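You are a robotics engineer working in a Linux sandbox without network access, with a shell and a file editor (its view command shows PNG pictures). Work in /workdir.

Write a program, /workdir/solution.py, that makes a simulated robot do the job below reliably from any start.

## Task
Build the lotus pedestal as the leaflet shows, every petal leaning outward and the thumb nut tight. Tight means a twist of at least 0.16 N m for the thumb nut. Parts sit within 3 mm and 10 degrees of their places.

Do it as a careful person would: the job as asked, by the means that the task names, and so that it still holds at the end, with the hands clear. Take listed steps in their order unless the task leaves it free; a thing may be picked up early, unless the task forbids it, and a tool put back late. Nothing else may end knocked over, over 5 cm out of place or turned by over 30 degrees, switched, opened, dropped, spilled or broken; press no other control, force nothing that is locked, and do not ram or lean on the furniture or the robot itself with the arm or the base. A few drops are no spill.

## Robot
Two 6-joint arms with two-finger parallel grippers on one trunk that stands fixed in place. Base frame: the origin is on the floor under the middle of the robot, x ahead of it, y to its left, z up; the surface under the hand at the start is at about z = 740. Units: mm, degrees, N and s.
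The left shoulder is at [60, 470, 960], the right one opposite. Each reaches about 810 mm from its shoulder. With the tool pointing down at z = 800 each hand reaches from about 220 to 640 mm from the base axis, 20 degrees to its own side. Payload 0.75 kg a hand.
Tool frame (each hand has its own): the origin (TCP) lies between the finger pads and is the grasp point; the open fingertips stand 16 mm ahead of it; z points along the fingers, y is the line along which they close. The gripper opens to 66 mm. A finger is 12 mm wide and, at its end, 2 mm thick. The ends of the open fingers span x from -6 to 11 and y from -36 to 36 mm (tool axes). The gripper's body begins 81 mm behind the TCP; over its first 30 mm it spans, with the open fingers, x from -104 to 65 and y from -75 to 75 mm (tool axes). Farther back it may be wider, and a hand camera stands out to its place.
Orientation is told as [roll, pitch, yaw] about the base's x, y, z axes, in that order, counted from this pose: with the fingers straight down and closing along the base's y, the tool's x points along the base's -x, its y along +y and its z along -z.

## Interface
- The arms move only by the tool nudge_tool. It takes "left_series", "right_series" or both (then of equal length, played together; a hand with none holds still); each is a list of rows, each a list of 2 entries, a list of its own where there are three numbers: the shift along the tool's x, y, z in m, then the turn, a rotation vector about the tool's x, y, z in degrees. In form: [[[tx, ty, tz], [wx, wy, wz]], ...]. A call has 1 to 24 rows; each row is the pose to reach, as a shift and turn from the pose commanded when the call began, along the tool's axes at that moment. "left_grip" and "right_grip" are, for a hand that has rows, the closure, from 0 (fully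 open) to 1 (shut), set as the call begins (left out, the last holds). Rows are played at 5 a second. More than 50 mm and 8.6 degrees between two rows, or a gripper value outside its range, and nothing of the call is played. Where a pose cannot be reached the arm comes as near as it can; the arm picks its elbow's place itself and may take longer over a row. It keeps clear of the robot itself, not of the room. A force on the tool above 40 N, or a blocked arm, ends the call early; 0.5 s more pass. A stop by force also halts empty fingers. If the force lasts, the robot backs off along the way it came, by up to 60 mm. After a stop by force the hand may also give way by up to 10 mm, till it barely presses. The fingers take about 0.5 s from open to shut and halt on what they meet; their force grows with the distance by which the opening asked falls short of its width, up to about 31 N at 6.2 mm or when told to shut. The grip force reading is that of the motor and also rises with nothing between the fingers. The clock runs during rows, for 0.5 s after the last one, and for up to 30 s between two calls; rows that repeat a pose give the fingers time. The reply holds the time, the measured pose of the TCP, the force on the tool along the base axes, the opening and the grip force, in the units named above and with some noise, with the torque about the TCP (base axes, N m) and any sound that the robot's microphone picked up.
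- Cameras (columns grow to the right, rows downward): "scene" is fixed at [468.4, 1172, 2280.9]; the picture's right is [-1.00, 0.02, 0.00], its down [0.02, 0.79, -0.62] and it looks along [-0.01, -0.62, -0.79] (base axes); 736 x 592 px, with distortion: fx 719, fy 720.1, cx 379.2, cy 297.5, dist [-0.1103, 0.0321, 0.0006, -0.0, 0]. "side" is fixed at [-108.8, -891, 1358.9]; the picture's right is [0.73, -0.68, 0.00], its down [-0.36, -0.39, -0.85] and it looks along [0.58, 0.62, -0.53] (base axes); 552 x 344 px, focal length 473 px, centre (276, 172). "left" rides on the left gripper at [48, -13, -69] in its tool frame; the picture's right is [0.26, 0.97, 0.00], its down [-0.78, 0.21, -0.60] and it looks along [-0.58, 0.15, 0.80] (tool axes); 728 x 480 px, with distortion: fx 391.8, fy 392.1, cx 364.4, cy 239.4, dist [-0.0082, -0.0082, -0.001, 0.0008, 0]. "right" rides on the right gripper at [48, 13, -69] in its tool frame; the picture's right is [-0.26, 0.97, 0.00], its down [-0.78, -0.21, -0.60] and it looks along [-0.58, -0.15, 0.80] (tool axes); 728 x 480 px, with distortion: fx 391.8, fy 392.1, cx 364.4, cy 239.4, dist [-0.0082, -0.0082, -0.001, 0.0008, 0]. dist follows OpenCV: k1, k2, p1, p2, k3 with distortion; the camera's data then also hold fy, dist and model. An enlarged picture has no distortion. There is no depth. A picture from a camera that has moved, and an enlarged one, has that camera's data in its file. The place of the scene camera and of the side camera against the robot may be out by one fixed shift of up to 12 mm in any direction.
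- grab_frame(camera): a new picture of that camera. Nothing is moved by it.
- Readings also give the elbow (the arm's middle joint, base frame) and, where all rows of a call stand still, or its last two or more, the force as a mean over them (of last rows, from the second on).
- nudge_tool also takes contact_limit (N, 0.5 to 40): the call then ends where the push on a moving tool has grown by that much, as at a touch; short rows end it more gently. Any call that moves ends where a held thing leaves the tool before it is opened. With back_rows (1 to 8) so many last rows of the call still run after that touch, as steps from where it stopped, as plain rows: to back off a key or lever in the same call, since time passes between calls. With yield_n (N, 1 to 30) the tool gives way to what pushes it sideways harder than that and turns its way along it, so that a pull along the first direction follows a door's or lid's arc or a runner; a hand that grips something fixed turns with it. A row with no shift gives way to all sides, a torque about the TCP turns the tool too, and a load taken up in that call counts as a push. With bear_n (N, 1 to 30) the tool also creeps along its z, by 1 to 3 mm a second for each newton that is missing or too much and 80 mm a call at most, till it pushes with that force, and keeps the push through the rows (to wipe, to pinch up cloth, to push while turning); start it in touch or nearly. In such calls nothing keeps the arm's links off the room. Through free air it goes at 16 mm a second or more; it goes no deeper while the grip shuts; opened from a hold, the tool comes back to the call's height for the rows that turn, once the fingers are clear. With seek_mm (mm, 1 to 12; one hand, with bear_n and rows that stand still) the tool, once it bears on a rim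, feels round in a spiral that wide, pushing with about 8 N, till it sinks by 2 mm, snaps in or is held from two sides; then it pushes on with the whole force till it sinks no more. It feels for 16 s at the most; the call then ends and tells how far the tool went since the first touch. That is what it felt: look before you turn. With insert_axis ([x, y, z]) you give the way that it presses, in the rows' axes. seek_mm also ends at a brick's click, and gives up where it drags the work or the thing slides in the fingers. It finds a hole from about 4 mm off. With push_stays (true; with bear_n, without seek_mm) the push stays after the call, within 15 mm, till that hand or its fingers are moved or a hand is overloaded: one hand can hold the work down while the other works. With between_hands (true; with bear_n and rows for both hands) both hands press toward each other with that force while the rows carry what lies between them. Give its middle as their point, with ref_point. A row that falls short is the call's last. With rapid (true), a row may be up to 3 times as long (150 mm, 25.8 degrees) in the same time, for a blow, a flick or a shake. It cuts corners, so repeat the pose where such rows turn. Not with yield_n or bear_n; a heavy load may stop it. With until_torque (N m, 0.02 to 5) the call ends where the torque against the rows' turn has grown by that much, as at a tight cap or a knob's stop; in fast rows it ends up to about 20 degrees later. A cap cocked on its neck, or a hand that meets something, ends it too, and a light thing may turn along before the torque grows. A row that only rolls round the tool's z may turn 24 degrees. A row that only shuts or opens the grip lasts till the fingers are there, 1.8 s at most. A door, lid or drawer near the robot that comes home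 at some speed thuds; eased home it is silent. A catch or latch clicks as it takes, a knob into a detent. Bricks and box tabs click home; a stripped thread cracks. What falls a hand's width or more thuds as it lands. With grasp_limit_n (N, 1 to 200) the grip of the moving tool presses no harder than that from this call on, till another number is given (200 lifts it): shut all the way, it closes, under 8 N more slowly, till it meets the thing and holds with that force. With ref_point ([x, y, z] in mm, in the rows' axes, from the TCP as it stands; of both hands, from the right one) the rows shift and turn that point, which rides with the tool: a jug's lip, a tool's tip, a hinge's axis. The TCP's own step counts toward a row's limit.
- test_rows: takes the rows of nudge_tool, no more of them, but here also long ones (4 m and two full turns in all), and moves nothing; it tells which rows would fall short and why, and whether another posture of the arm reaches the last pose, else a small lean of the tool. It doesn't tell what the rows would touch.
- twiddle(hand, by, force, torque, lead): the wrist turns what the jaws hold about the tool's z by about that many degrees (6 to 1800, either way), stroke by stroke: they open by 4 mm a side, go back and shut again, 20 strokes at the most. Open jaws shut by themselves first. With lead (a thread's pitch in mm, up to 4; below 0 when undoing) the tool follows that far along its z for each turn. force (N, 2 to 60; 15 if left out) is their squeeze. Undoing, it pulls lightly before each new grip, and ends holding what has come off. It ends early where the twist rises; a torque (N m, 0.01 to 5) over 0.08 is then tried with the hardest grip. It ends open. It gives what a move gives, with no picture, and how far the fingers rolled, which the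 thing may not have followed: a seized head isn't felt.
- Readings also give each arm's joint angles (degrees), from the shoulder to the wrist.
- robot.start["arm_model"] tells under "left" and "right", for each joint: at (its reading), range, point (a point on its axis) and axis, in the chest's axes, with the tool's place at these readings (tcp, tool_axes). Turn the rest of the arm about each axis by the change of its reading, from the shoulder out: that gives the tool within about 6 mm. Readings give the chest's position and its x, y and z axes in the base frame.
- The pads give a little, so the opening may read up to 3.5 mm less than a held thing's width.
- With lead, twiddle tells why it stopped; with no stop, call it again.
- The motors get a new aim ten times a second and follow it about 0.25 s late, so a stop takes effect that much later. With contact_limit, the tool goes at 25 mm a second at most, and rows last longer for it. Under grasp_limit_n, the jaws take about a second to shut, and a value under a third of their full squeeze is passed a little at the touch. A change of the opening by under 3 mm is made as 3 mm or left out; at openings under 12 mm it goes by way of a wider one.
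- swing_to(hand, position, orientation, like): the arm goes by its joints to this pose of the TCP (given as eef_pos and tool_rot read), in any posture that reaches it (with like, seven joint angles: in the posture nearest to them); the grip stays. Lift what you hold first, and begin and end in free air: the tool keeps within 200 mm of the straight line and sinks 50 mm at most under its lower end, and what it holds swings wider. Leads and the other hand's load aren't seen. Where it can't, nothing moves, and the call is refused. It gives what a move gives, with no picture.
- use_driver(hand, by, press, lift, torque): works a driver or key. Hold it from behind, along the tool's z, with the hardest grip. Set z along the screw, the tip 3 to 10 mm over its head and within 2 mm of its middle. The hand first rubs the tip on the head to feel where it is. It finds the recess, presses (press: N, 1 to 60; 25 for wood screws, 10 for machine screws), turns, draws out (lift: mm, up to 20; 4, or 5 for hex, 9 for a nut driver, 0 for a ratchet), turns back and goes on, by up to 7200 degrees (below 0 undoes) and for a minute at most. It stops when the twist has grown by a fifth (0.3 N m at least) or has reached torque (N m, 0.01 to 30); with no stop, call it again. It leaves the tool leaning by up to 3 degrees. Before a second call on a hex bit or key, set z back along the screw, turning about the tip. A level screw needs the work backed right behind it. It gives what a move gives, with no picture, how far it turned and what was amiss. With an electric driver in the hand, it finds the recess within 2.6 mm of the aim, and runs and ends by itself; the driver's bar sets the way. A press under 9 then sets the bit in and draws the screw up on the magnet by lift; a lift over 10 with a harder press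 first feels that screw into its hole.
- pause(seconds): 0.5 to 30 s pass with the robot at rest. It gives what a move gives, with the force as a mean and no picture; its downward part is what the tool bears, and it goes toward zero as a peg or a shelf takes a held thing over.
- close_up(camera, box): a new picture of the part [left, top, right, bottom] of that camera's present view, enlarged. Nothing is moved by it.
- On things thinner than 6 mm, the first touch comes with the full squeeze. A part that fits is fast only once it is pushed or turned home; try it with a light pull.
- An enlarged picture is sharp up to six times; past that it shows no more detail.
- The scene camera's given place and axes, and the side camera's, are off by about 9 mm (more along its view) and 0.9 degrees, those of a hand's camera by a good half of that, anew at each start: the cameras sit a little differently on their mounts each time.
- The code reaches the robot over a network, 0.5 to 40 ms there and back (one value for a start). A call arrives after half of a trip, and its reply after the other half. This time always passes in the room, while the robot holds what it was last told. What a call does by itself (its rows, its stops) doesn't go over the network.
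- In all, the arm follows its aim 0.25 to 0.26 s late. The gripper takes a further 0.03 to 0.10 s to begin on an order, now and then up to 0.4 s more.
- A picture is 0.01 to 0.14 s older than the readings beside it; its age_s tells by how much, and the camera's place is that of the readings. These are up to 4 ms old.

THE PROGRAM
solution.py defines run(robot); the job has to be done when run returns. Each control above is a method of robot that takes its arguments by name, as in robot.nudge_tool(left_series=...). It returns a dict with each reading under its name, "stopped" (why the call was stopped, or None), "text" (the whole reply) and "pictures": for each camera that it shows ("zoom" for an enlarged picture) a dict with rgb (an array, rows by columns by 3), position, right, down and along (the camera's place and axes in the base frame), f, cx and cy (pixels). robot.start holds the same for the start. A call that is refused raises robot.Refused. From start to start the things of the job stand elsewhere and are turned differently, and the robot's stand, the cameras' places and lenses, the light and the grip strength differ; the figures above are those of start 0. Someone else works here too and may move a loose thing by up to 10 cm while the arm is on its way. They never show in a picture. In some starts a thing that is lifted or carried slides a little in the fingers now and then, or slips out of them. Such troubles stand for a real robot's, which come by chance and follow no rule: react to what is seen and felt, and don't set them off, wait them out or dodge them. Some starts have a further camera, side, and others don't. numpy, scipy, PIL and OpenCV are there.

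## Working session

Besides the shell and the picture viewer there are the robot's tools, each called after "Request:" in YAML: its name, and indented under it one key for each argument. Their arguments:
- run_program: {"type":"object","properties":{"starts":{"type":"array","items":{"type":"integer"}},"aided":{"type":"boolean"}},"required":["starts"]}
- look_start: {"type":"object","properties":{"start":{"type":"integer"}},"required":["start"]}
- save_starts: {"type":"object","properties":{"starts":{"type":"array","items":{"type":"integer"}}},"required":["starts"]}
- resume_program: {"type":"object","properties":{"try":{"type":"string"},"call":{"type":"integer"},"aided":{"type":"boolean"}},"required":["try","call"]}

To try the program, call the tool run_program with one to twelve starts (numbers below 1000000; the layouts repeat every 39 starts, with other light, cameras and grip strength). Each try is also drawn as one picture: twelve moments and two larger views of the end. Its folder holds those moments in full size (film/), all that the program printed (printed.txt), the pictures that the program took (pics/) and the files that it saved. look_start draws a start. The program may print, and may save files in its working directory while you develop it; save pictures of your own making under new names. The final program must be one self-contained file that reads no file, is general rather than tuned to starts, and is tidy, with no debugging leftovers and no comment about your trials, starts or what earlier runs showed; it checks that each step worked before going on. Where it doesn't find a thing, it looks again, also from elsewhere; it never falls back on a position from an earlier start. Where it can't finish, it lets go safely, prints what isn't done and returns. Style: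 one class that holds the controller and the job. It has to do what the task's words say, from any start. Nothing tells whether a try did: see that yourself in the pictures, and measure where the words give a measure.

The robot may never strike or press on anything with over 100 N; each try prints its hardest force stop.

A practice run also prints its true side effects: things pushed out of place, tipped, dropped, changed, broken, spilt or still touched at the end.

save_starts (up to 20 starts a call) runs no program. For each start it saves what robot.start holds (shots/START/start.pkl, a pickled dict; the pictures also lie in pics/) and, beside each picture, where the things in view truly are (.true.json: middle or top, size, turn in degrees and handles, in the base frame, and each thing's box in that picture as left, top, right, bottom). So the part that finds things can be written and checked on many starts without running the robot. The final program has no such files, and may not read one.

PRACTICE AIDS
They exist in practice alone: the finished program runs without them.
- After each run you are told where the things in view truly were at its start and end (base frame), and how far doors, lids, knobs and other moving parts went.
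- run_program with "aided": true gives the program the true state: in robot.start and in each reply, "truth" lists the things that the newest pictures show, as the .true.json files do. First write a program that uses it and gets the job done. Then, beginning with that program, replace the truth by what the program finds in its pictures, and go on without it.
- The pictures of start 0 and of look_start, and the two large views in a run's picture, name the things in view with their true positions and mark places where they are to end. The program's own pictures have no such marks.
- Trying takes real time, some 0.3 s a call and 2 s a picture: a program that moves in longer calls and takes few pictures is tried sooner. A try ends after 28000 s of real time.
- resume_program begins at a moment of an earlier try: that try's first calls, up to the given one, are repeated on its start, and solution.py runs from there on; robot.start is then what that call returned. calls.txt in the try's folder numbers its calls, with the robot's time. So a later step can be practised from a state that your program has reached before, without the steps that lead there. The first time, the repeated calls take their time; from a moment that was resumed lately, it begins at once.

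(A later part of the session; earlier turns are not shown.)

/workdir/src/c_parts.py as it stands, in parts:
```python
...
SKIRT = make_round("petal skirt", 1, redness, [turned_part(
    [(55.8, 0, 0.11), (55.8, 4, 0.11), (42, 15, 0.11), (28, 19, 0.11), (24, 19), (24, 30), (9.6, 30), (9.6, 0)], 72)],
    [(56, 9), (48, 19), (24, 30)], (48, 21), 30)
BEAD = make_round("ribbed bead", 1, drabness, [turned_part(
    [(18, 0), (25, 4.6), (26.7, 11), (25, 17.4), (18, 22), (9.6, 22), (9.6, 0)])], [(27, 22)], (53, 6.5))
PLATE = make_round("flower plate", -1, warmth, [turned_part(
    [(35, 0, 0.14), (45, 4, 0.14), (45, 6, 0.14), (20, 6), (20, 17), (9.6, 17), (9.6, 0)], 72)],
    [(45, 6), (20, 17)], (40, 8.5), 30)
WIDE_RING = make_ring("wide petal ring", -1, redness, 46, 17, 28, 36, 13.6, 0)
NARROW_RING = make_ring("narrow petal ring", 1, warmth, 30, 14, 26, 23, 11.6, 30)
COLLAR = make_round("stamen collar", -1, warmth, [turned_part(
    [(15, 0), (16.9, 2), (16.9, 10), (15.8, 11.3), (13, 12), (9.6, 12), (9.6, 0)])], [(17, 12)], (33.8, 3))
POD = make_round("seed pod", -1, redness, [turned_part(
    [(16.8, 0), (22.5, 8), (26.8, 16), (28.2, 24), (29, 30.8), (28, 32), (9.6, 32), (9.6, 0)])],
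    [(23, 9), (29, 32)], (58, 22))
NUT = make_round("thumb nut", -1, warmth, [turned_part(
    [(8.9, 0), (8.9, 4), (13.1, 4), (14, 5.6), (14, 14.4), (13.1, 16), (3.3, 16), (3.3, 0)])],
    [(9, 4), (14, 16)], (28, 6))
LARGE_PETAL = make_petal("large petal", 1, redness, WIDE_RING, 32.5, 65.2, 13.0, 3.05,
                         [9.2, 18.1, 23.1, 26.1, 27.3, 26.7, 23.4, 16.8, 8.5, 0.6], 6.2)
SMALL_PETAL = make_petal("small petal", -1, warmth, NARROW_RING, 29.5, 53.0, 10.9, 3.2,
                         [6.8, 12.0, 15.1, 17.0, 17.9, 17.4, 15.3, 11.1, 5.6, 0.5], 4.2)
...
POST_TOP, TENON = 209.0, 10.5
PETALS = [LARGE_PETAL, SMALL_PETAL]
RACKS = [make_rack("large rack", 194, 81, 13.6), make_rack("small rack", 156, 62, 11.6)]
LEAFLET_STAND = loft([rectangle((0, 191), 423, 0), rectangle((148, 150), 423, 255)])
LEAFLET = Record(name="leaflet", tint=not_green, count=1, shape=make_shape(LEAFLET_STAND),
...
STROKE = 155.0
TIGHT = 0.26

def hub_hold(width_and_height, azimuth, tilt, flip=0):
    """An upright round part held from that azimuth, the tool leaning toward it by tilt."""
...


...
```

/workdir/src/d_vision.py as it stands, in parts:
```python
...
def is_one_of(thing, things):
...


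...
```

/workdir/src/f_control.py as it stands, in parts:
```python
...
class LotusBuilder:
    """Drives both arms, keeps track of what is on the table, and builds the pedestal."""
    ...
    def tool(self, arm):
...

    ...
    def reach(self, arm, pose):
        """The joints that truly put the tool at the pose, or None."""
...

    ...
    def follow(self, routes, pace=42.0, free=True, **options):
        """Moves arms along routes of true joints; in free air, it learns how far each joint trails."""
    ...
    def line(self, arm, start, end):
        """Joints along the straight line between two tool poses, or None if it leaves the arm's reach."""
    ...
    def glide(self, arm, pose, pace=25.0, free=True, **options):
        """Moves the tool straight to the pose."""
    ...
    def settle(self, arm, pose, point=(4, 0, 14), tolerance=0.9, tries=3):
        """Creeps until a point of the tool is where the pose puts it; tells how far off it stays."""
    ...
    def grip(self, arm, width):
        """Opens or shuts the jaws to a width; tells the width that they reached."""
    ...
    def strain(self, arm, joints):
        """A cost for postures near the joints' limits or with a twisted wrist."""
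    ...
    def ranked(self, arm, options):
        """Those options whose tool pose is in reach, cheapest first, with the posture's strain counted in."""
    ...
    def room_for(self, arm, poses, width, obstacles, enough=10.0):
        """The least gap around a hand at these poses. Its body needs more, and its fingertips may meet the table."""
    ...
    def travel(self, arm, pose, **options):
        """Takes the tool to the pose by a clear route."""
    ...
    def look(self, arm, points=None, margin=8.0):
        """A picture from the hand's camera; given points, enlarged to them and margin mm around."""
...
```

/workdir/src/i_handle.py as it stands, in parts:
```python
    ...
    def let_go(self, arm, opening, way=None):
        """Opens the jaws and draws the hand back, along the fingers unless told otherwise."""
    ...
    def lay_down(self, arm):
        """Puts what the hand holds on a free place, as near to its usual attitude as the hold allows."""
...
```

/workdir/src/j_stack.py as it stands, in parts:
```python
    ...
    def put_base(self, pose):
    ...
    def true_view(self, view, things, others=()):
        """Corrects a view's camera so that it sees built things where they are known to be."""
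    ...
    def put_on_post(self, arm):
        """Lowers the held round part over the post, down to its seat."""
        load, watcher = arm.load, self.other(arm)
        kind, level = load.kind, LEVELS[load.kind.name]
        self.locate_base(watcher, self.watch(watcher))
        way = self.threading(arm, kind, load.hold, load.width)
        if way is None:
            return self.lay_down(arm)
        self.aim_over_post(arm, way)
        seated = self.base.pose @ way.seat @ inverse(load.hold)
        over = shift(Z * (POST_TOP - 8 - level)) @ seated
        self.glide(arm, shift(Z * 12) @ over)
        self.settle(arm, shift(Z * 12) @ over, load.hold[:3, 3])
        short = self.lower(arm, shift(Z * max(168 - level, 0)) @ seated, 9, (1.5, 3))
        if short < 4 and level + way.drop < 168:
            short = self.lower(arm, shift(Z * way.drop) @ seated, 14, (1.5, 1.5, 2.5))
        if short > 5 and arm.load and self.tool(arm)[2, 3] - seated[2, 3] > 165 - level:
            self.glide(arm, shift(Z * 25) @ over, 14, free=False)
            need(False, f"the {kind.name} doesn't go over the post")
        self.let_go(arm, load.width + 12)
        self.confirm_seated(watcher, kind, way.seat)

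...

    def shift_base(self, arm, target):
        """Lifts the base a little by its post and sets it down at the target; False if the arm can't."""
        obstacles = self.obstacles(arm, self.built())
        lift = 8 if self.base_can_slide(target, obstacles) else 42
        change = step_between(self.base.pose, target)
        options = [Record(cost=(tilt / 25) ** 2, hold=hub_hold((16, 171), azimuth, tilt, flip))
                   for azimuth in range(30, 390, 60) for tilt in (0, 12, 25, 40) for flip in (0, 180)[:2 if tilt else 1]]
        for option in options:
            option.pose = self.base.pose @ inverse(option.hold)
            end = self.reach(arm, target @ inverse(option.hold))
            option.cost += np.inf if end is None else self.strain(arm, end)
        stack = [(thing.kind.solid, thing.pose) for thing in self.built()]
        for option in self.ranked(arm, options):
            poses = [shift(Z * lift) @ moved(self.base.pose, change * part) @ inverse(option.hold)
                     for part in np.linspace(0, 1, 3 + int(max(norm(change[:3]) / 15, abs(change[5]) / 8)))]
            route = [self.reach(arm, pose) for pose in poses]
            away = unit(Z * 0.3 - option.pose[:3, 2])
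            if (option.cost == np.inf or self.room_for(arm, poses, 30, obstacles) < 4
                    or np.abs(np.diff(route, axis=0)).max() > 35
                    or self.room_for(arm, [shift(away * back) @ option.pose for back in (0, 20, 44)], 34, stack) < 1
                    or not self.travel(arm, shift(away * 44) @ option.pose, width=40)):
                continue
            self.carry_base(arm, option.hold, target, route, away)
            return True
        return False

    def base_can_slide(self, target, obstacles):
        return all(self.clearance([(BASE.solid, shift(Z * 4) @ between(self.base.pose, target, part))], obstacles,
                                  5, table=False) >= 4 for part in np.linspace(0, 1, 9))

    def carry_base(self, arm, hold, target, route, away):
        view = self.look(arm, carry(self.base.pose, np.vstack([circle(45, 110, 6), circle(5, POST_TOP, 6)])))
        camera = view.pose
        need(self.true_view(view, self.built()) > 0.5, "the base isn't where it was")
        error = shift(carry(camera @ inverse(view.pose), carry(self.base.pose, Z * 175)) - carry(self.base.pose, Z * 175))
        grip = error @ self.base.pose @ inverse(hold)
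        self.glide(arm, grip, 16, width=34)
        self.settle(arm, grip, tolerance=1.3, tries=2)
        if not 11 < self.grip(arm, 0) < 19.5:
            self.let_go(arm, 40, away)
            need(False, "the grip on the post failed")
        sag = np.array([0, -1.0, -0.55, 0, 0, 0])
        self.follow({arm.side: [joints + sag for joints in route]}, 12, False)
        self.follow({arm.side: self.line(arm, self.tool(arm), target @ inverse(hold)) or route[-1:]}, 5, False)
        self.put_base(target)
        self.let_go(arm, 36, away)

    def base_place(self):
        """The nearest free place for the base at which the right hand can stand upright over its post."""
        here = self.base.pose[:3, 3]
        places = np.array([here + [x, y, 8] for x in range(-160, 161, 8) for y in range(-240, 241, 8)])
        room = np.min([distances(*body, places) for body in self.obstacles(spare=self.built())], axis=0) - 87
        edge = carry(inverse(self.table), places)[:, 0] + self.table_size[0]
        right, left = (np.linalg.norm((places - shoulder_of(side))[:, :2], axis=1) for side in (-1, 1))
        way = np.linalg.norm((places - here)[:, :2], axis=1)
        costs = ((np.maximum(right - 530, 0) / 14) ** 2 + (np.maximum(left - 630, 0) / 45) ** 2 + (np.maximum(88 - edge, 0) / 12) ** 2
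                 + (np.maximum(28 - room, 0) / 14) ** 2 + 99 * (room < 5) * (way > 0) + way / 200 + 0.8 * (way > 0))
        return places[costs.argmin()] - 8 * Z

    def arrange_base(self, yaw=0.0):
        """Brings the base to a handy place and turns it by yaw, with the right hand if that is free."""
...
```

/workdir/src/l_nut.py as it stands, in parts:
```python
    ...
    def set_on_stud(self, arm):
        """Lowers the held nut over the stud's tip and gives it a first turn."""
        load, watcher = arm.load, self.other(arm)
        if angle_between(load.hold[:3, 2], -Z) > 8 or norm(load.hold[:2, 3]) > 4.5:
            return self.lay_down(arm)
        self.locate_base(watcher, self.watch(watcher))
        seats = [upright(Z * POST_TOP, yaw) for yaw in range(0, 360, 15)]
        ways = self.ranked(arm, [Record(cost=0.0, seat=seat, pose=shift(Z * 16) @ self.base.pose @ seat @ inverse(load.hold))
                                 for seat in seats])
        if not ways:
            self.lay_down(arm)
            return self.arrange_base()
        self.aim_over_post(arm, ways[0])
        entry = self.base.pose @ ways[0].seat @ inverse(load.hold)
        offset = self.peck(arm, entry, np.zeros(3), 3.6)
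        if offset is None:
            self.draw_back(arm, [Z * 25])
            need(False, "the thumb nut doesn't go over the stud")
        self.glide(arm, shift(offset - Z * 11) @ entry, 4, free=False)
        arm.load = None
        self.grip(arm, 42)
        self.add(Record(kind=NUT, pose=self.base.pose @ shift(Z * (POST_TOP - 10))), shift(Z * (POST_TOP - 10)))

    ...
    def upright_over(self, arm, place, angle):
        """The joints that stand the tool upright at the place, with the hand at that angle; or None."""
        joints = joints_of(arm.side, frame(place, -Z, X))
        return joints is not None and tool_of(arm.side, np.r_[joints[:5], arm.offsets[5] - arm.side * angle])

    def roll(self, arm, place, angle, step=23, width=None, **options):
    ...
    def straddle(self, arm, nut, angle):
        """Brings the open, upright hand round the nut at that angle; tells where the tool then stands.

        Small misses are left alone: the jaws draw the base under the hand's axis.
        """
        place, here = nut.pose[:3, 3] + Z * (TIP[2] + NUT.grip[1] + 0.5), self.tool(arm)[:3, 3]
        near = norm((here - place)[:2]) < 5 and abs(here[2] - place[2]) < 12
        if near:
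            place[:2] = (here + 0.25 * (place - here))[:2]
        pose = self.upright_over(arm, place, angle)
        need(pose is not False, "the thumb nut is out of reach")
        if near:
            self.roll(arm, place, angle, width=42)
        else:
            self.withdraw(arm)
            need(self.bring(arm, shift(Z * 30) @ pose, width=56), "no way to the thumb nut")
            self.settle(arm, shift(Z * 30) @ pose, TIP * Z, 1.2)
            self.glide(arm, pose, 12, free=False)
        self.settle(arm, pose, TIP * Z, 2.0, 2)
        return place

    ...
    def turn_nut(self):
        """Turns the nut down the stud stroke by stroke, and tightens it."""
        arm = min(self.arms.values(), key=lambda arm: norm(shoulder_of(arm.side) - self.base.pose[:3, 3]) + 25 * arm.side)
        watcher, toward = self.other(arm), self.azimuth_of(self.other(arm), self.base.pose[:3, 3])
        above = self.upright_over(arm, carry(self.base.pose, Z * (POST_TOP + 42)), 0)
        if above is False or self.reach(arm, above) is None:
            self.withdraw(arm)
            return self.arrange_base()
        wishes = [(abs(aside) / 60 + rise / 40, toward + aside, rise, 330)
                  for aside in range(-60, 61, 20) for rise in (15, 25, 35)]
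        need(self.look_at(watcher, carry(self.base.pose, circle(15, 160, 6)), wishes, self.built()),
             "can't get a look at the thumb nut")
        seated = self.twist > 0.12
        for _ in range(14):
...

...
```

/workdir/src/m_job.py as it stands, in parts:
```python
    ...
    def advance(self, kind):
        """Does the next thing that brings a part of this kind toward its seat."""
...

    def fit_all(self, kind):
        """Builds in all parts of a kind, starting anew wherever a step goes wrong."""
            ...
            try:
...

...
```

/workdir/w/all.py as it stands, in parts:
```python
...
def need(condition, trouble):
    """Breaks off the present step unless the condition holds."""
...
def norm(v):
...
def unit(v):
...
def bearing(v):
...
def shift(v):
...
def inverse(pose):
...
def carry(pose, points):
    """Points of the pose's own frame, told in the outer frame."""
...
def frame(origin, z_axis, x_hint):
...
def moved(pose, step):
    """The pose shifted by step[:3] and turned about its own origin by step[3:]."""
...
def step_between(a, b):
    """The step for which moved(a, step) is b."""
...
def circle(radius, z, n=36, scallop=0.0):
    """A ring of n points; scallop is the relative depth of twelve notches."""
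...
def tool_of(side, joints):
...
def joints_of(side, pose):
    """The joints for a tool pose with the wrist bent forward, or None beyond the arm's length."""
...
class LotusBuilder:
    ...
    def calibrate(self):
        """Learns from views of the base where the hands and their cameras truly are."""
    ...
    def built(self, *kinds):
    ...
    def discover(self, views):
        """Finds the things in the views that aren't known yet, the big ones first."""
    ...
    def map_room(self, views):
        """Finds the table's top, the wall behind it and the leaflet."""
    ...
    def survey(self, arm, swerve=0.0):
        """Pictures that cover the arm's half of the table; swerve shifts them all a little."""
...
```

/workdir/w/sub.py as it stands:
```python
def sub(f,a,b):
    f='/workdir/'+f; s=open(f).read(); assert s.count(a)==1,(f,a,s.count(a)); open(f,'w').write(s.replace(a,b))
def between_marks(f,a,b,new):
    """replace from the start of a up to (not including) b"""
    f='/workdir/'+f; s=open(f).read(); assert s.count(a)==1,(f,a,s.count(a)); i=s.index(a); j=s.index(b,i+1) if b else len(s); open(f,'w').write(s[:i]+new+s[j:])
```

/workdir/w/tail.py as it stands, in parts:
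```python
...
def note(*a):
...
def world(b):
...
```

```bash
cd /workdir && cat > /tmp/e.py <<'EOF'
exec(open('/workdir/w/sub.py').read())
sub('src/l_nut.py','''        """The joints that stand the tool upright at the place, with the hand at that angle; or None."""
        joints = joints_of(arm.side, frame(place, -Z, X))
        return joints is not None and tool_of(arm.side, np.r_[joints[:5], arm.offsets[5] - arm.side * angle])
''','''        """The pose of the tool upright at the place with the hand at that angle, or None if that is out of reach."""
        joints = joints_of(arm.side, frame(place, -Z, X))
        pose = None if joints is None else tool_of(arm.side, np.r_[joints[:5], arm.offsets[5] - arm.side * angle])
        return None if pose is None or self.reach(arm, pose) is None else pose
''')
sub('src/l_nut.py','need(pose is not False,','need(pose is not None,')
sub('src/l_nut.py','''        above = self.upright_over(arm, carry(self.base.pose, Z * (POST_TOP + 42)), 0)
        if above is False or self.reach(arm, above) is None:
''','''        if self.upright_over(arm, carry(self.base.pose, Z * (POST_TOP + 43)), 0) is None:
''')
sub('src/j_stack.py','''        if way is None:
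            return self.lay_down(arm)
''','''        if way is None:
            self.lay_down(arm)
            return self.arrange_base()
''')
between_marks('src/j_stack.py','    def shift_base(','    def base_can_slide(','''    def handle(self):
        """The width and height at which the base is gripped: by its post, until the seed pod hides that."""
        top = self.built(NUT) or self.built(POD)
        return (top[0].kind.grip[0], top[0].seat[2, 3] + top[0].kind.grip[1]) if top else (16, 171)

    def shift_base(self, arm, target):
        """Lifts the base a little, or slides it, to the target; False if the arm can't."""
        obstacles, handle = self.obstacles(arm, self.built()), self.handle()
        lift = 0 if self.built(POD) else 8 if self.base_can_slide(target, obstacles) else 42
        change, opening = step_between(self.base.pose, target), min(handle[0] + 18, 66)
        options = [Record(cost=(tilt / 25) ** 2, hold=hub_hold(handle, azimuth, tilt, flip))
                   for azimuth in range(30, 390, 60) for tilt in (0, 12, 25, 40) for flip in (0, 180)[:2 if tilt else 1]]
        for option in options:
            option.pose = self.base.pose @ inverse(option.hold)
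            end = self.reach(arm, target @ inverse(option.hold))
            option.cost += np.inf if end is None else self.strain(arm, end)
        stack = [(thing.kind.solid, thing.pose) for thing in self.built()]
        for option in self.ranked(arm, options):
            poses = [shift(Z * lift) @ moved(self.base.pose, change * part) @ inverse(option.hold)
                     for part in np.linspace(0, 1, 3 + int(max(norm(change[:3]) / 15, abs(change[5]) / 8)))]
            route = [self.reach(arm, pose) for pose in poses]
            away = unit(Z * 0.3 - option.pose[:3, 2])
            if (option.cost == np.inf or self.room_for(arm, poses, handle[0] + 8, obstacles) < 4
                    or np.abs(np.diff(route, axis=0)).max() > 35
                    or self.room_for(arm, [shift(away * back) @ option.pose for back in (0, 20, 44)], opening, stack) < 1
                    or not self.travel(arm, shift(away * 44) @ option.pose, width=min(opening + 6, 66))):
                continue
            self.grip_base(arm, option.hold, away)
            sag = np.array([0, -1.0, -0.55, 0, 0, 0]) * (lift > 0)
            self.follow({arm.side: [joints + sag for joints in route]}, 12, False)
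            self.follow({arm.side: self.line(arm, self.tool(arm), target @ inverse(option.hold)) or route[-1:]}, 5, False)
            self.put_base(target)
            self.let_go(arm, opening + 2, away)
            return True
        return False

''')
between_marks('src/j_stack.py','    def carry_base(','    def base_place(','''    def grip_base(self, arm, hold, away):
        """Looks from close by, and shuts the jaws on the base's handle."""
        width, height = self.handle()
        view = self.look(arm, carry(self.base.pose, np.vstack([circle(45, 110, 6), circle(5, POST_TOP, 6)])))
        camera, spot = view.pose, carry(self.base.pose, Z * height)
        need(self.true_view(view, self.built()) > 0.5, "the base isn't where it was")
        pose = shift(carry(camera @ inverse(view.pose), spot) - spot) @ self.base.pose @ inverse(hold)
        self.glide(arm, pose, 16, width=min(width + 18, 66))
        self.settle(arm, pose, tolerance=1.3, tries=2)
        if not -5 < self.grip(arm, 0) - width < 3.5:
            self.let_go(arm, width + 24, away)
            need(False, "the grip on the base failed")

''')
sub('src/j_stack.py','''        costs = ((np.maximum(right - 530, 0) / 14) ** 2 + (np.maximum(left - 630, 0) / 45) ** 2 + (np.maximum(88 - edge, 0) / 12) ** 2
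                 + (np.maximum(28 - room, 0) / 14) ** 2 + 99 * (room < 5) * (way > 0) + way / 200 + 0.8 * (way > 0))
''','''        spans = (515, 700) if len(self.built(*PETALS)) == 12 else (530, 630)
        faults = [(right - spans[0]) / 14, (left - spans[1]) / 45, (88 - edge) / 12, (28 - room) / 14]
        costs = (np.maximum(faults, 0) ** 2).sum(0) + way / 200 + (0.8 + 99 * (room < 5)) * (way > 0)
''')
between_marks('src/m_job.py','    def fit_all(',None,'''    def persist(self, step, progress, goal=1):
        """Repeats a step until the progress reaches the goal, starting anew wherever it goes wrong."""
        trouble, tries = "it took too many tries", 0
        while progress() < goal:
            before, tries = progress(), tries + 1
            need(tries <= PATIENCE, trouble)
            try:
                step()
            except (RuntimeError, self.robot.Refused) as error:
                trouble = str(error)
            tries *= progress() <= before

    def fit_all(self, kind):
        """Builds in all parts of a kind; before the petals and the seed pod, the base goes to a handy place."""
        if kind is LARGE_PETAL or kind is POD:
            self.attempt(self.arrange_base)
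        self.persist(lambda: self.advance(kind), lambda: len(self.built(kind)), kind.count)

    def attempt(self, step, *arguments):
        """Does a step that the job can go on without."""
        try:
            step(*arguments)
        except (RuntimeError, self.robot.Refused):
            pass

    def look_around(self):
        self.calibrate()
        views = self.survey(self.arms[-1]) + self.survey(self.arms[1])
        self.map_room(views)
        self.discover(views)

    def finish_nut(self):
        self.fit_all(NUT)
        self.turn_nut()

    def clear_hands(self):
        """Lays down what the hands still hold, and takes them away from the work."""
        for arm in self.arms.values():
            if arm.load:
                self.attempt(self.lay_down, arm)
            elif self.base:
                self.attempt(self.withdraw, arm)
        for arm in [*self.arms.values()] * 2:
            self.attempt(self.park, arm)

    def build(self):
        """Does the whole job, and tells what is left undone."""
        try:
            self.look_around()
            for kind in STEPS[:-1]:
                self.fit_all(kind)
            self.persist(self.finish_nut, lambda: self.twist, TIGHT)
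        except (RuntimeError, self.robot.Refused) as error:
            print(f"Gave up: {error}.")
        self.clear_hands()
        undone = [f"{kind.count - len(self.built(kind))} x {kind.name} not fitted" for kind in STEPS
                  if len(self.built(kind)) < kind.count] + ["thumb nut not tight"] * (self.twist < TIGHT)
        print("Not done: " + ", ".join(undone) if undone else f"The pedestal is built; the nut took {self.twist:.2f} N m.")
''')
sub('src/c_parts.py','''PETALS = [LARGE_PETAL, SMALL_PETAL]
''','''PETALS = [LARGE_PETAL, SMALL_PETAL]
STEPS = [SKIRT, BEAD, PLATE, WIDE_RING, LARGE_PETAL, NARROW_RING, COLLAR, SMALL_PETAL, POD, NUT]
''')
sub('src/c_parts.py','TIGHT = 0.26','TIGHT = 0.25')
sub('src/i_handle.py','''        arm.load = None
        self.grip(arm, opening)
''','''        arm.load = None
        self.grip(arm, min(opening, 66))
''')
EOF
python3 /tmp/e.py
cat > w/x6.py <<'EOF'
PATIENCE=9
_roll=LotusBuilder.roll
def roll(self,arm,place,angle,*a,**k):
    ok=_roll(self,arm,place,angle,*a,**k)
    note('roll',angle,ok,'q6',arm.read[5],'M',arm.moment,'w',arm.width,'err',self.tool(arm)[:3,3]-place,'yaw',bearing(self.base.pose[:2,0]))
    return ok
LotusBuilder.roll=roll
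_fit_all=LotusBuilder.fit_all
def fit_all(self,kind):
    try: _fit_all(self,kind)
    except RuntimeError as e:
        if not is_one_of(kind,PETALS): raise
        print('skip',kind.name,len(self.built(kind)),e); note('SKIP',kind.name)
        for arm in self.arms.values():
            if arm.load: self.lay_down(arm)
LotusBuilder.fit_all=fit_all
def experiment(b):
    b.build(); CHECK[SPY.n]=world(b)
EOF
bash w/build.sh w/x6.py; free -m | head -2; du -sh runs; df -h /workdir | tail -1
```

```text
               total        used        free      shared  buff/cache   available
Mem:            3984         291        3768          13          97        3692
1.2G	runs
/dev/vda        252G  2.9G   79G   4% /
```

Request:
run_program:
  starts: [2,3,7,11,12,15,0,5,6,9]
  aided: true

```text
start 2: the program ran to its end; ended at 5135 s after 2990 calls; force stops 0; side effects: lotus large on the floor; picture: runs/024_start2/film.png
truly, at the start (base frame, mm): pedestal base middle [400.0, -90.0, 844.0], turned -60.0 degrees; petal skirt middle [400.0, 85.0, 755.0], turned -90.0 degrees; ribbed bead middle [404.0, 204.0, 751.0], turned 157.0 degrees; flower plate middle [400.0, -267.0, 748.0], turned -82.0 degrees; wide petal ring middle [415.0, -382.0, 754.0], turned -92.0 degrees; narrow petal ring middle [290.0, 133.0, 753.0], turned -77.0 degrees; stamen collar middle [300.0, -360.0, 746.0], turned -40.0 degrees; seed pod middle [587.0, -589.0, 757.0], turned 107.0 degrees; large petal middle [530.0, 429.0, 746.0], turned 0.0 degrees; large petal middle [662.0, 222.0, 746.0], turned -101.0 degrees; large petal middle [524.0, 174.0, 781.0], turned 180.0 degrees; large petal middle [461.0, 323.0, 746.0], turned 8.0 degrees; large petal middle [664.0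, 305.0, 746.0], turned -144.0 degrees; large petal middle [350.0, 380.0, 746.0], turned -124.0 degrees; small petal middle [310.0, -516.0, 746.0], turned 18.0 degrees; small petal middle [444.0, -535.0, 746.0], turned 24.0 degrees
truly, at the end (base frame, mm): pedestal base middle [365.0, -89.0, 844.0], turned -61.0 degrees; petal skirt middle [365.0, -89.0, 781.0], turned -133.0 degrees; ribbed bead middle [365.0, -90.0, 807.0], turned 69.0 degrees; flower plate middle [364.0, -89.0, 826.0], turned -139.0 degrees; wide petal ring middle [365.0, -89.0, 849.0], turned 0.0 degrees; narrow petal ring middle [365.0, -89.0, 876.0], turned -120.0 degrees; stamen collar middle [364.0, -89.0, 895.0], turned 123.0 degrees; seed pod middle [364.0, -89.0, 917.0], turned 173.0 degrees; large petal middle [338.0, -137.0, 872.0], turned -120.0 degrees; large petal middle [640.0, 412.0, 746.0], turned -89.0 degrees; large petal middle [337.0, -41.0, 872.0], turned 120.0 degrees; large petal middle [393.0, -137.0, 872.0], turned -60.0 degrees; large petal middle [-673.0, 827.0, 6.0], turned -20.0 degrees; large petal middle [310.0, -90.0, 872.0], turned -180.0 degrees; small petal middle [397.0, -108.0, 896.0], turned -30.0 degrees; small petal middle [364.0, -127.0, 896.0], turned -90.0 degrees
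skip large petal 4 the large petal isn't where it was
Gave up: the thumb nut can be neither gripped nor drawn out.
Not done: 2 x large petal not fitted, 1 x thumb nut not fitted, thumb nut not tight
built 17 calls 2990 sim 5134.6 real 10001 cpu 1219

start 3: the program ran to its end; ended at 1395 s after 919 calls; force stops 0; side effects: none; picture: runs/024_start3/film.png
truly, at the start (base frame, mm): pedestal base middle [368.0, 69.0, 844.0], turned 72.0 degrees; petal skirt middle [313.0, 301.0, 755.0], turned 88.0 degrees; ribbed bead middle [308.0, 444.0, 751.0], turned -25.0 degrees; flower plate middle [418.0, -106.0, 748.0], turned -92.0 degrees; wide petal ring middle [440.0, -299.0, 754.0], turned 176.0 degrees; narrow petal ring middle [432.0, 412.0, 753.0], turned 162.0 degrees; stamen collar middle [317.0, -127.0, 746.0], turned -140.0 degrees; seed pod middle [449.0, -419.0, 757.0], turned 155.0 degrees; large petal middle [507.0, 534.0, 746.0], turned -11.0 degrees; large petal middle [397.0, 595.0, 746.0], turned 89.0 degrees; large petal middle [413.0, 269.0, 746.0], turned 105.0 degrees; large petal middle [665.0, 502.0, 746.0], turned -49.0 degrees; large petal middle [665.0, 390.0, 746.0], turned -133.0 degrees; large petal middle [594.0, 324.0, 781.0], turned 180.0 degrees; small petal middle [361.0, -202.0, 746.0], turned 155.0 degrees; small petal middle [321.0, -456.0, 746.0], turned -150.0 degrees
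truly, at the end (base frame, mm): pedestal base middle [319.0, -5.0, 844.0], turned -65.0 degrees; petal skirt middle [319.0, -4.0, 781.0], turned 50.0 degrees; ribbed bead middle [319.0, -4.0, 807.0], turned 30.0 degrees; flower plate middle [319.0, -4.0, 826.0], turned 103.0 degrees; wide petal ring middle [318.0, -5.0, 849.0], turned -5.0 degrees; narrow petal ring middle [318.0, -5.0, 876.0], turned 114.0 degrees; stamen collar middle [318.0, -4.0, 895.0], turned 165.0 degrees; seed pod middle [318.0, -4.0, 917.0], turned 127.0 degrees; large petal middle [374.0, -10.0, 872.0], turned -5.0 degrees; large petal middle [295.0, 46.0, 872.0], turned 115.0 degrees; large petal middle [350.0, 41.0, 872.0], turned 55.0 degrees; large petal middle [263.0, 1.0, 872.0], turned 175.0 degrees; large petal middle [663.0, 490.0, 746.0], turned -123.0 degrees; large petal middle [341.0, -55.0, 872.0], turned -65.0 degrees; small petal middle [288.0, 17.0, 896.0], turned 144.0 degrees; small petal middle [322.0, 33.0, 896.0], turned 84.0 degrees
skip large petal 5 the large petal isn't where it was
skip small petal 2 can't get a look at the base
Not done: 1 x large petal not fitted, 4 x small petal not fitted
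built 15 calls 919 sim 1394.5 real 2862 cpu 310

start 7: the program ran to its end; ended at 1375 s after 906 calls; force stops 0; side effects: none; picture: runs/024_start7/film.png
truly, at the start (base frame, mm): pedestal base middle [363.0, -12.0, 844.0], turned -92.0 degrees; petal skirt middle [392.0, 178.0, 755.0], turned -92.0 degrees; ribbed bead middle [437.0, 284.0, 751.0], turned -178.0 degrees; flower plate middle [401.0, -168.0, 748.0], turned -110.0 degrees; wide petal ring middle [429.0, -320.0, 754.0], turned -87.0 degrees; narrow petal ring middle [406.0, 514.0, 753.0], turned 60.0 degrees; stamen collar middle [317.0, -302.0, 746.0], turned -109.0 degrees; seed pod middle [415.0, -492.0, 757.0], turned -94.0 degrees; large petal middle [655.0, 320.0, 746.0], turned 150.0 degrees; large petal middle [304.0, 222.0, 746.0], turned 0.0 degrees; large petal middle [514.0, 268.0, 781.0], turned -177.0 degrees; large petal middle [337.0, 358.0, 746.0], turned -91.0 degrees; large petal middle [552.0, 532.0, 746.0], turned 170.0 degrees; large petal middle [672.0, 450.0, 746.0], turned 82.0 degrees; small petal middle [417.0, -396.0, 746.0], turned 131.0 degrees; small petal middle [651.0, -361.0, 746.0], turned 73.0 degrees
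truly, at the end (base frame, mm): pedestal base middle [344.0, 15.0, 844.0], turned 172.0 degrees; petal skirt middle [343.0, 15.0, 781.0], turned 11.0 degrees; ribbed bead middle [343.0, 15.0, 807.0], turned -86.0 degrees; flower plate middle [344.0, 15.0, 826.0], turned -140.0 degrees; wide petal ring middle [344.0, 15.0, 849.0], turned -68.0 degrees; narrow petal ring middle [344.0, 15.0, 876.0], turned -8.0 degrees; stamen collar middle [344.0, 15.0, 895.0], turned 157.0 degrees; seed pod middle [344.0, 15.0, 917.0], turned 58.0 degrees; large petal middle [655.0, 320.0, 746.0], turned 150.0 degrees; large petal middle [408.0, -205.0, 746.0], turned -61.0 degrees; large petal middle [514.0, 268.0, 781.0], turned -177.0 degrees; large petal middle [323.0, 66.0, 872.0], turned 112.0 degrees; large petal middle [289.0, 23.0, 872.0], turned 172.0 degrees; large petal middle [672.0, 450.0, 746.0], turned 82.0 degrees; small petal middle [314.0, 38.0, 896.0], turned 142.0 degrees; small petal middle [471.0, -294.0, 746.0], turned -157.0 degrees
skip large petal 2 no slot is within reach
skip small petal 4 the small petal slipped
Not done: 4 x large petal not fitted, 2 x small petal not fitted
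built 14 calls 906 sim 1375.2 real 2838 cpu 160

start 11: the program ran to its end; ended at 1344 s after 874 calls; force stops 0; side effects: none; picture: runs/024_start11/film.png
truly, at the start (base frame, mm): pedestal base middle [397.0, 9.0, 844.0], turned -58.0 degrees; petal skirt middle [343.0, 214.0, 755.0], turned 67.0 degrees; ribbed bead middle [298.0, 335.0, 751.0], turned -87.0 degrees; flower plate middle [410.0, -160.0, 748.0], turned -90.0 degrees; wide petal ring middle [308.0, -304.0, 754.0], turned -96.0 degrees; narrow petal ring middle [434.0, 403.0, 753.0], turned -18.0 degrees; stamen collar middle [415.0, -241.0, 746.0], turned -163.0 degrees; seed pod middle [552.0, -485.0, 757.0], turned -162.0 degrees; large petal middle [524.0, 436.0, 781.0], turned 180.0 degrees; large petal middle [453.0, 531.0, 746.0], turned -124.0 degrees; large petal middle [281.0, 428.0, 746.0], turned -180.0 degrees; large petal middle [629.0, 509.0, 746.0], turned 171.0 degrees; large petal middle [664.0, 342.0, 746.0], turned -49.0 degrees; large petal middle [594.0, 274.0, 781.0], turned 180.0 degrees; small petal middle [295.0, -159.0, 746.0], turned -1.0 degrees; small petal middle [406.0, -495.0, 746.0], turned -131.0 degrees
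truly, at the end (base frame, mm): pedestal base middle [350.0, -26.0, 844.0], turned -101.0 degrees; petal skirt middle [350.0, -26.0, 781.0], turned -41.0 degrees; ribbed bead middle [351.0, -25.0, 807.0], turned 154.0 degrees; flower plate middle [350.0, -25.0, 826.0], turned 129.0 degrees; wide petal ring middle [350.0, -26.0, 849.0], turned -44.0 degrees; narrow petal ring middle [350.0, -26.0, 876.0], turned -159.0 degrees; stamen collar middle [350.0, -26.0, 895.0], turned -161.0 degrees; seed pod middle [350.0, -25.0, 917.0], turned 60.0 degrees; large petal middle [524.0, 436.0, 781.0], turned 180.0 degrees; large petal middle [453.0, 531.0, 746.0], turned -124.0 degrees; large petal middle [459.0, -618.0, 746.0], turned 67.0 degrees; large petal middle [629.0, 509.0, 746.0], turned 171.0 degrees; large petal middle [664.0, 342.0, 746.0], turned -49.0 degrees; large petal middle [594.0, 274.0, 781.0], turned 180.0 degrees; small petal middle [313.0, -20.0, 896.0], turned 171.0 degrees; small petal middle [374.0, 4.0, 896.0], turned 51.0 degrees
skip large petal 0 the large petal isn't seen in the jaws
skip small petal 4 the small petal isn't seen in the jaws
Not done: 6 x large petal not fitted, 2 x small petal not fitted
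built 12 calls 874 sim 1343.9 real 2683 cpu 121

start 12: the program ran to its end; ended at 1208 s after 844 calls; force stops 0; side effects: none; picture: runs/024_start12/film.png
truly, at the start (base frame, mm): pedestal base middle [400.0, 10.0, 844.0], turned -60.0 degrees; petal skirt middle [400.0, 185.0, 755.0], turned -90.0 degrees; ribbed bead middle [519.0, 548.0, 751.0], turned -104.0 degrees; flower plate middle [431.0, -164.0, 748.0], turned -86.0 degrees; wide petal ring middle [399.0, -307.0, 754.0], turned -88.0 degrees; narrow petal ring middle [428.0, 382.0, 753.0], turned 23.0 degrees; stamen collar middle [354.0, -398.0, 746.0], turned 5.0 degrees; seed pod middle [418.0, -500.0, 757.0], turned -23.0 degrees; large petal middle [342.0, 453.0, 746.0], turned -4.0 degrees; large petal middle [511.0, 363.0, 781.0], turned 177.0 degrees; large petal middle [334.0, 300.0, 746.0], turned 19.0 degrees; large petal middle [646.0, 340.0, 746.0], turned -115.0 degrees; large petal middle [581.0, 359.0, 781.0], turned 177.0 degrees; large petal middle [630.0, 575.0, 746.0], turned -29.0 degrees; small petal middle [283.0, -217.0, 746.0], turned 146.0 degrees; small petal middle [480.0, -345.0, 746.0], turned 90.0 degrees
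truly, at the end (base frame, mm): pedestal base middle [373.0, -21.0, 844.0], turned 35.0 degrees; petal skirt middle [374.0, -21.0, 781.0], turned -49.0 degrees; ribbed bead middle [373.0, -20.0, 807.0], turned 49.0 degrees; flower plate middle [373.0, -21.0, 826.0], turned -55.0 degrees; wide petal ring middle [373.0, -21.0, 849.0], turned -24.0 degrees; narrow petal ring middle [373.0, -21.0, 876.0], turned 32.0 degrees; stamen collar middle [373.0, -21.0, 895.0], turned 96.0 degrees; seed pod middle [373.0, -21.0, 917.0], turned -19.0 degrees; large petal middle [473.0, -625.0, 746.0], turned -112.0 degrees; large petal middle [511.0, 363.0, 781.0], turned 177.0 degrees; large petal middle [334.0, 300.0, 746.0], turned 19.0 degrees; large petal middle [646.0, 340.0, 746.0], turned -115.0 degrees; large petal middle [581.0, 359.0, 781.0], turned 177.0 degrees; large petal middle [630.0, 575.0, 746.0], turned -29.0 degrees; small petal middle [411.0, -20.0, 896.0], turned 2.0 degrees; small petal middle [393.0, -53.0, 896.0], turned -58.0 degrees
skip large petal 0 the large petal isn't seen in the jaws
Not done: 6 x large petal not fitted
built 14 calls 844 sim 1208.1 real 2391 cpu 104

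start 15: the program ran to its end; ended at 2025 s after 1220 calls; force stops 0; side effects: lotus large on the floor; picture: runs/024_start15/film.png
truly, at the start (base frame, mm): pedestal base middle [400.0, -90.0, 844.0], turned -60.0 degrees; petal skirt middle [385.0, 89.0, 755.0], turned -86.0 degrees; ribbed bead middle [604.0, 455.0, 751.0], turned 28.0 degrees; flower plate middle [382.0, -511.0, 748.0], turned -8.0 degrees; wide petal ring middle [414.0, -372.0, 754.0], turned -87.0 degrees; narrow petal ring middle [441.0, 206.0, 753.0], turned 103.0 degrees; stamen collar middle [377.0, -262.0, 746.0], turned 75.0 degrees; seed pod middle [453.0, -641.0, 757.0], turned -168.0 degrees; large petal middle [384.0, 417.0, 746.0], turned 7.0 degrees; large petal middle [669.0, 262.0, 746.0], turned 47.0 degrees; large petal middle [462.0, 433.0, 746.0], turned 144.0 degrees; large petal middle [316.0, 310.0, 746.0], turned 111.0 degrees; large petal middle [318.0, 189.0, 746.0], turned -85.0 degrees; large petal middle [558.0, 170.0, 764.0], turned 94.0 degrees; small petal middle [573.0, -557.0, 746.0], turned 71.0 degrees; small petal middle [467.0, -257.0, 746.0], turned 37.0 degrees
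truly, at the end (base frame, mm): pedestal base middle [366.0, -76.0, 844.0], turned -3.0 degrees; petal skirt middle [366.0, -76.0, 781.0], turned 45.0 degrees; ribbed bead middle [366.0, -76.0, 807.0], turned 56.0 degrees; flower plate middle [367.0, -75.0, 826.0], turned -177.0 degrees; wide petal ring middle [366.0, -76.0, 849.0], turned 57.0 degrees; narrow petal ring middle [366.0, -76.0, 876.0], turned -4.0 degrees; stamen collar middle [366.0, -76.0, 895.0], turned -41.0 degrees; seed pod middle [366.0, -76.0, 917.0], turned -126.0 degrees; large petal middle [391.0, -125.0, 872.0], turned -63.0 degrees; large petal middle [209.0, 1313.0, 5.0], turned 140.0 degrees; large petal middle [337.0, -123.0, 872.0], turned -123.0 degrees; large petal middle [311.0, -73.0, 872.0], turned 177.0 degrees; large petal middle [341.0, -27.0, 872.0], turned 117.0 degrees; large petal middle [397.0, -30.0, 872.0], turned 57.0 degrees; small petal middle [400.0, -60.0, 896.0], turned 26.0 degrees; small petal middle [363.0, -113.0, 896.0], turned -94.0 degrees
skip large petal 5 the large petal isn't where it was
skip small petal 5 the small petal can be neither gripped nor drawn out
Not done: 1 x large petal not fitted, 1 x small petal not fitted
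built 18 calls 1220 sim 2025.5 real 3743 cpu 325

start 0: the program ran to its end; ended at 1608 s after 1079 calls; force stops 0; side effects: none; picture: runs/024_start0/film.png
truly, at the start (base frame, mm): pedestal base middle [421.0, -49.0, 844.0], turned 85.0 degrees; petal skirt middle [459.0, 117.0, 755.0], turned -80.0 degrees; ribbed bead middle [318.0, 150.0, 751.0], turned -112.0 degrees; flower plate middle [428.0, -215.0, 748.0], turned -106.0 degrees; wide petal ring middle [460.0, -337.0, 754.0], turned 94.0 degrees; narrow petal ring middle [389.0, 254.0, 753.0], turned 179.0 degrees; stamen collar middle [325.0, -241.0, 746.0], turned -163.0 degrees; seed pod middle [642.0, -602.0, 757.0], turned -84.0 degrees; large petal middle [717.0, 190.0, 746.0], turned -80.0 degrees; large petal middle [727.0, 291.0, 773.0], turned 22.0 degrees; large petal middle [385.0, 415.0, 746.0], turned 79.0 degrees; large petal middle [492.0, 269.0, 746.0], turned -12.0 degrees; large petal middle [720.0, 379.0, 746.0], turned -79.0 degrees; large petal middle [507.0, 475.0, 746.0], turned 54.0 degrees; small petal middle [597.0, -334.0, 777.0], turned -172.0 degrees; small petal middle [461.0, -551.0, 746.0], turned -101.0 degrees
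truly, at the end (base frame, mm): pedestal base middle [375.0, -53.0, 844.0], turned -88.0 degrees; petal skirt middle [374.0, -53.0, 781.0], turned 63.0 degrees; ribbed bead middle [374.0, -53.0, 807.0], turned -7.0 degrees; flower plate middle [374.0, -54.0, 826.0], turned 32.0 degrees; wide petal ring middle [374.0, -53.0, 849.0], turned -89.0 degrees; narrow petal ring middle [374.0, -53.0, 876.0], turned 32.0 degrees; stamen collar middle [374.0, -53.0, 895.0], turned 137.0 degrees; seed pod middle [374.0, -53.0, 917.0], turned -24.0 degrees; large petal middle [717.0, 190.0, 746.0], turned -80.0 degrees; large petal middle [450.0, -260.0, 746.0], turned -27.0 degrees; large petal middle [422.0, -25.0, 872.0], turned 31.0 degrees; large petal middle [423.0, -80.0, 872.0], turned -29.0 degrees; large petal middle [720.0, 379.0, 746.0], turned -79.0 degrees; large petal middle [373.0, 2.0, 872.0], turned 91.0 degrees; small petal middle [337.0, -54.0, 896.0], turned -178.0 degrees; small petal middle [412.0, -51.0, 896.0], turned 2.0 degrees
skip large petal 3 no slot is within reach
Not done: 3 x large petal not fitted
built 17 calls 1079 sim 1608.0 real 3350 cpu 159

start 5: the program ran to its end; ended at 707 s after 487 calls; force stops 0; side effects: none; picture: runs/024_start5/film.png
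truly, at the start (base frame, mm): pedestal base middle [462.0, 65.0, 844.0], turned -110.0 degrees; petal skirt middle [456.0, 240.0, 755.0], turned -179.0 degrees; ribbed bead middle [702.0, 596.0, 751.0], turned 71.0 degrees; flower plate middle [519.0, -116.0, 748.0], turned -84.0 degrees; wide petal ring middle [507.0, -231.0, 754.0], turned -87.0 degrees; narrow petal ring middle [455.0, 404.0, 753.0], turned 10.0 degrees; stamen collar middle [383.0, -354.0, 746.0], turned -60.0 degrees; seed pod middle [474.0, -357.0, 757.0], turned -111.0 degrees; large petal middle [549.0, 450.0, 746.0], turned -128.0 degrees; large petal middle [427.0, 491.0, 746.0], turned -91.0 degrees; large petal middle [585.0, 327.0, 781.0], turned 174.0 degrees; large petal middle [733.0, 488.0, 746.0], turned -88.0 degrees; large petal middle [520.0, 561.0, 746.0], turned -74.0 degrees; large petal middle [780.0, 369.0, 774.0], turned 17.0 degrees; small petal middle [419.0, -93.0, 746.0], turned 130.0 degrees; small petal middle [770.0, -402.0, 746.0], turned 77.0 degrees
truly, at the end (base frame, mm): pedestal base middle [492.0, -203.0, 844.0], turned -24.0 degrees; petal skirt middle [492.0, -203.0, 781.0], turned -78.0 degrees; ribbed bead middle [492.0, -203.0, 807.0], turned 79.0 degrees; flower plate middle [493.0, -203.0, 826.0], turned 54.0 degrees; wide petal ring middle [492.0, -202.0, 849.0], turned 96.0 degrees; narrow petal ring middle [513.0, 258.0, 753.0], turned 9.0 degrees; stamen collar middle [383.0, -354.0, 746.0], turned -60.0 degrees; seed pod middle [474.0, -357.0, 757.0], turned -111.0 degrees; large petal middle [497.0, 443.0, 746.0], turned 160.0 degrees; large petal middle [498.0, -258.0, 872.0], turned -84.0 degrees; large petal middle [585.0, 327.0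, 781.0], turned 174.0 degrees; large petal middle [733.0, 488.0, 746.0], turned -88.0 degrees; large petal middle [543.0, -225.0, 872.0], turned -24.0 degrees; large petal middle [780.0, 369.0, 774.0], turned 17.0 degrees; small petal middle [515.0, -300.0, 746.0], turned -140.0 degrees; small petal middle [770.0, -402.0, 746.0], turned 77.0 degrees
skip large petal 2 no slot can be brought within reach
Gave up: the grip on the narrow petal ring failed.
Not done: 4 x large petal not fitted, 1 x narrow petal ring not fitted, 1 x stamen collar not fitted, 6 x small petal not fitted, 1 x seed pod not fitted, 1 x thumb nut not fitted, thumb nut not tight
built 6 calls 487 sim 706.8 real 1380 cpu 145

start 6: the program ran to its end; ended at 1195 s after 770 calls; force stops 0; side effects: none; picture: runs/024_start6/film.png
truly, at the start (base frame, mm): pedestal base middle [451.0, 45.0, 844.0], turned -92.0 degrees; petal skirt middle [441.0, 200.0, 755.0], turned 88.0 degrees; ribbed bead middle [769.0, 426.0, 751.0], turned 175.0 degrees; flower plate middle [507.0, -151.0, 748.0], turned -88.0 degrees; wide petal ring middle [499.0, -306.0, 754.0], turned 164.0 degrees; narrow petal ring middle [412.0, 363.0, 753.0], turned 153.0 degrees; stamen collar middle [394.0, -389.0, 746.0], turned 36.0 degrees; seed pod middle [402.0, -190.0, 757.0], turned -94.0 degrees; large petal middle [641.0, 496.0, 746.0], turned -22.0 degrees; large petal middle [530.0, 348.0, 746.0], turned 0.0 degrees; large petal middle [607.0, 236.0, 754.0], turned -53.0 degrees; large petal middle [666.0, 575.0, 746.0], turned -3.0 degrees; large petal middle [532.0, 460.0, 746.0], turned -35.0 degrees; large petal middle [757.0, 309.0, 746.0], turned 90.0 degrees; small petal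 middle [764.0, -295.0, 746.0], turned -52.0 degrees; small petal middle [760.0, -384.0, 746.0], turned -138.0 degrees
truly, at the end (base frame, mm): pedestal base middle [436.0, -63.0, 844.0], turned 44.0 degrees; petal skirt middle [436.0, -62.0, 781.0], turned -178.0 degrees; ribbed bead middle [436.0, -63.0, 807.0], turned -56.0 degrees; flower plate middle [436.0, -63.0, 826.0], turned 26.0 degrees; wide petal ring middle [436.0, -63.0, 849.0], turned -136.0 degrees; narrow petal ring middle [436.0, -63.0, 876.0], turned 162.0 degrees; stamen collar middle [435.0, -63.0, 895.0], turned -70.0 degrees; seed pod middle [436.0, -63.0, 917.0], turned -176.0 degrees; large petal middle [641.0, 496.0, 746.0], turned -22.0 degrees; large petal middle [476.0, -25.0, 872.0], turned 44.0 degrees; large petal middle [607.0, 236.0, 754.0], turned -53.0 degrees; large petal middle [468.0, -623.0, 746.0], turned -126.0 degrees; large petal middle [489.0, -79.0, 872.0], turned -16.0 degrees; large petal middle [757.0, 309.0, 746.0], turned 90.0 degrees; small petal middle [764.0, -295.0, 746.0], turned -52.0 degrees; small petal middle [765.0, -415.0, 746.0], turned -144.0 degrees
skip large petal 2 no slot is within reach
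skip small petal 4 the small petal isn't where it was
Not done: 4 x large petal not fitted, 2 x small petal not fitted
built 14 calls 770 sim 1195.0 real 2446 cpu 114

start 9: the program ran to its end; ended at 1105 s after 629 calls; force stops 0; side effects: none; picture: runs/024_start9/film.png
truly, at the start (base frame, mm): pedestal base middle [403.0, -37.0, 844.0], turned 75.0 degrees; petal skirt middle [450.0, 135.0, 755.0], turned -90.0 degrees; ribbed bead middle [386.0, 251.0, 751.0], turned 80.0 degrees; flower plate middle [442.0, -202.0, 748.0], turned -82.0 degrees; wide petal ring middle [447.0, -338.0, 754.0], turned -98.0 degrees; narrow petal ring middle [486.0, 467.0, 753.0], turned -70.0 degrees; stamen collar middle [424.0, -562.0, 746.0], turned 100.0 degrees; seed pod middle [486.0, -452.0, 757.0], turned 128.0 degrees; large petal middle [574.0, 518.0, 746.0], turned 127.0 degrees; large petal middle [488.0, 259.0, 746.0], turned 36.0 degrees; large petal middle [574.0, 224.0, 781.0], turned 180.0 degrees; large petal middle [710.0, 323.0, 746.0], turned -103.0 degrees; large petal middle [495.0, 373.0, 746.0], turned 109.0 degrees; large petal middle [644.0, 224.0, 781.0], turned 180.0 degrees; small petal middle [590.0, -538.0, 746.0], turned 7.0 degrees; small petal middle [374.0, -501.0, 746.0], turned -180.0 degrees
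truly, at the end (base frame, mm): pedestal base middle [387.0, -36.0, 844.0], turned -161.0 degrees; petal skirt middle [387.0, -37.0, 781.0], turned -92.0 degrees; ribbed bead middle [387.0, -36.0, 807.0], turned -113.0 degrees; flower plate middle [387.0, -36.0, 826.0], turned 167.0 degrees; wide petal ring middle [387.0, -36.0, 849.0], turned -161.0 degrees; narrow petal ring middle [387.0, -36.0, 876.0], turned -101.0 degrees; stamen collar middle [442.0, -251.0, 746.0], turned 144.0 degrees; seed pod middle [486.0, -452.0, 757.0], turned 128.0 degrees; large petal middle [428.0, -73.0, 872.0], turned -41.0 degrees; large petal middle [398.0, 18.0, 872.0], turned 79.0 degrees; large petal middle [334.0, -54.0, 872.0], turned -161.0 degrees; large petal middle [678.0, 414.0, 746.0], turned -109.0 degrees; large petal middle [439.0, -19.0, 872.0], turned 19.0 degrees; large petal middle [345.0, 0.0, 872.0], turned 139.0 degrees; small petal middle [590.0, -538.0, 746.0], turned 7.0 degrees; small petal middle [374.0, -501.0, 746.0], turned -180.0 degrees
skip large petal 5 the large petal isn't where it was
Gave up: the stamen collar isn't seen in the jaws.
Not done: 1 x large petal not fitted, 1 x stamen collar not fitted, 6 x small petal not fitted, 1 x seed pod not fitted, 1 x thumb nut not fitted, thumb nut not tight
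built 10 calls 629 sim 1105.1 real 2176 cpu 363
```

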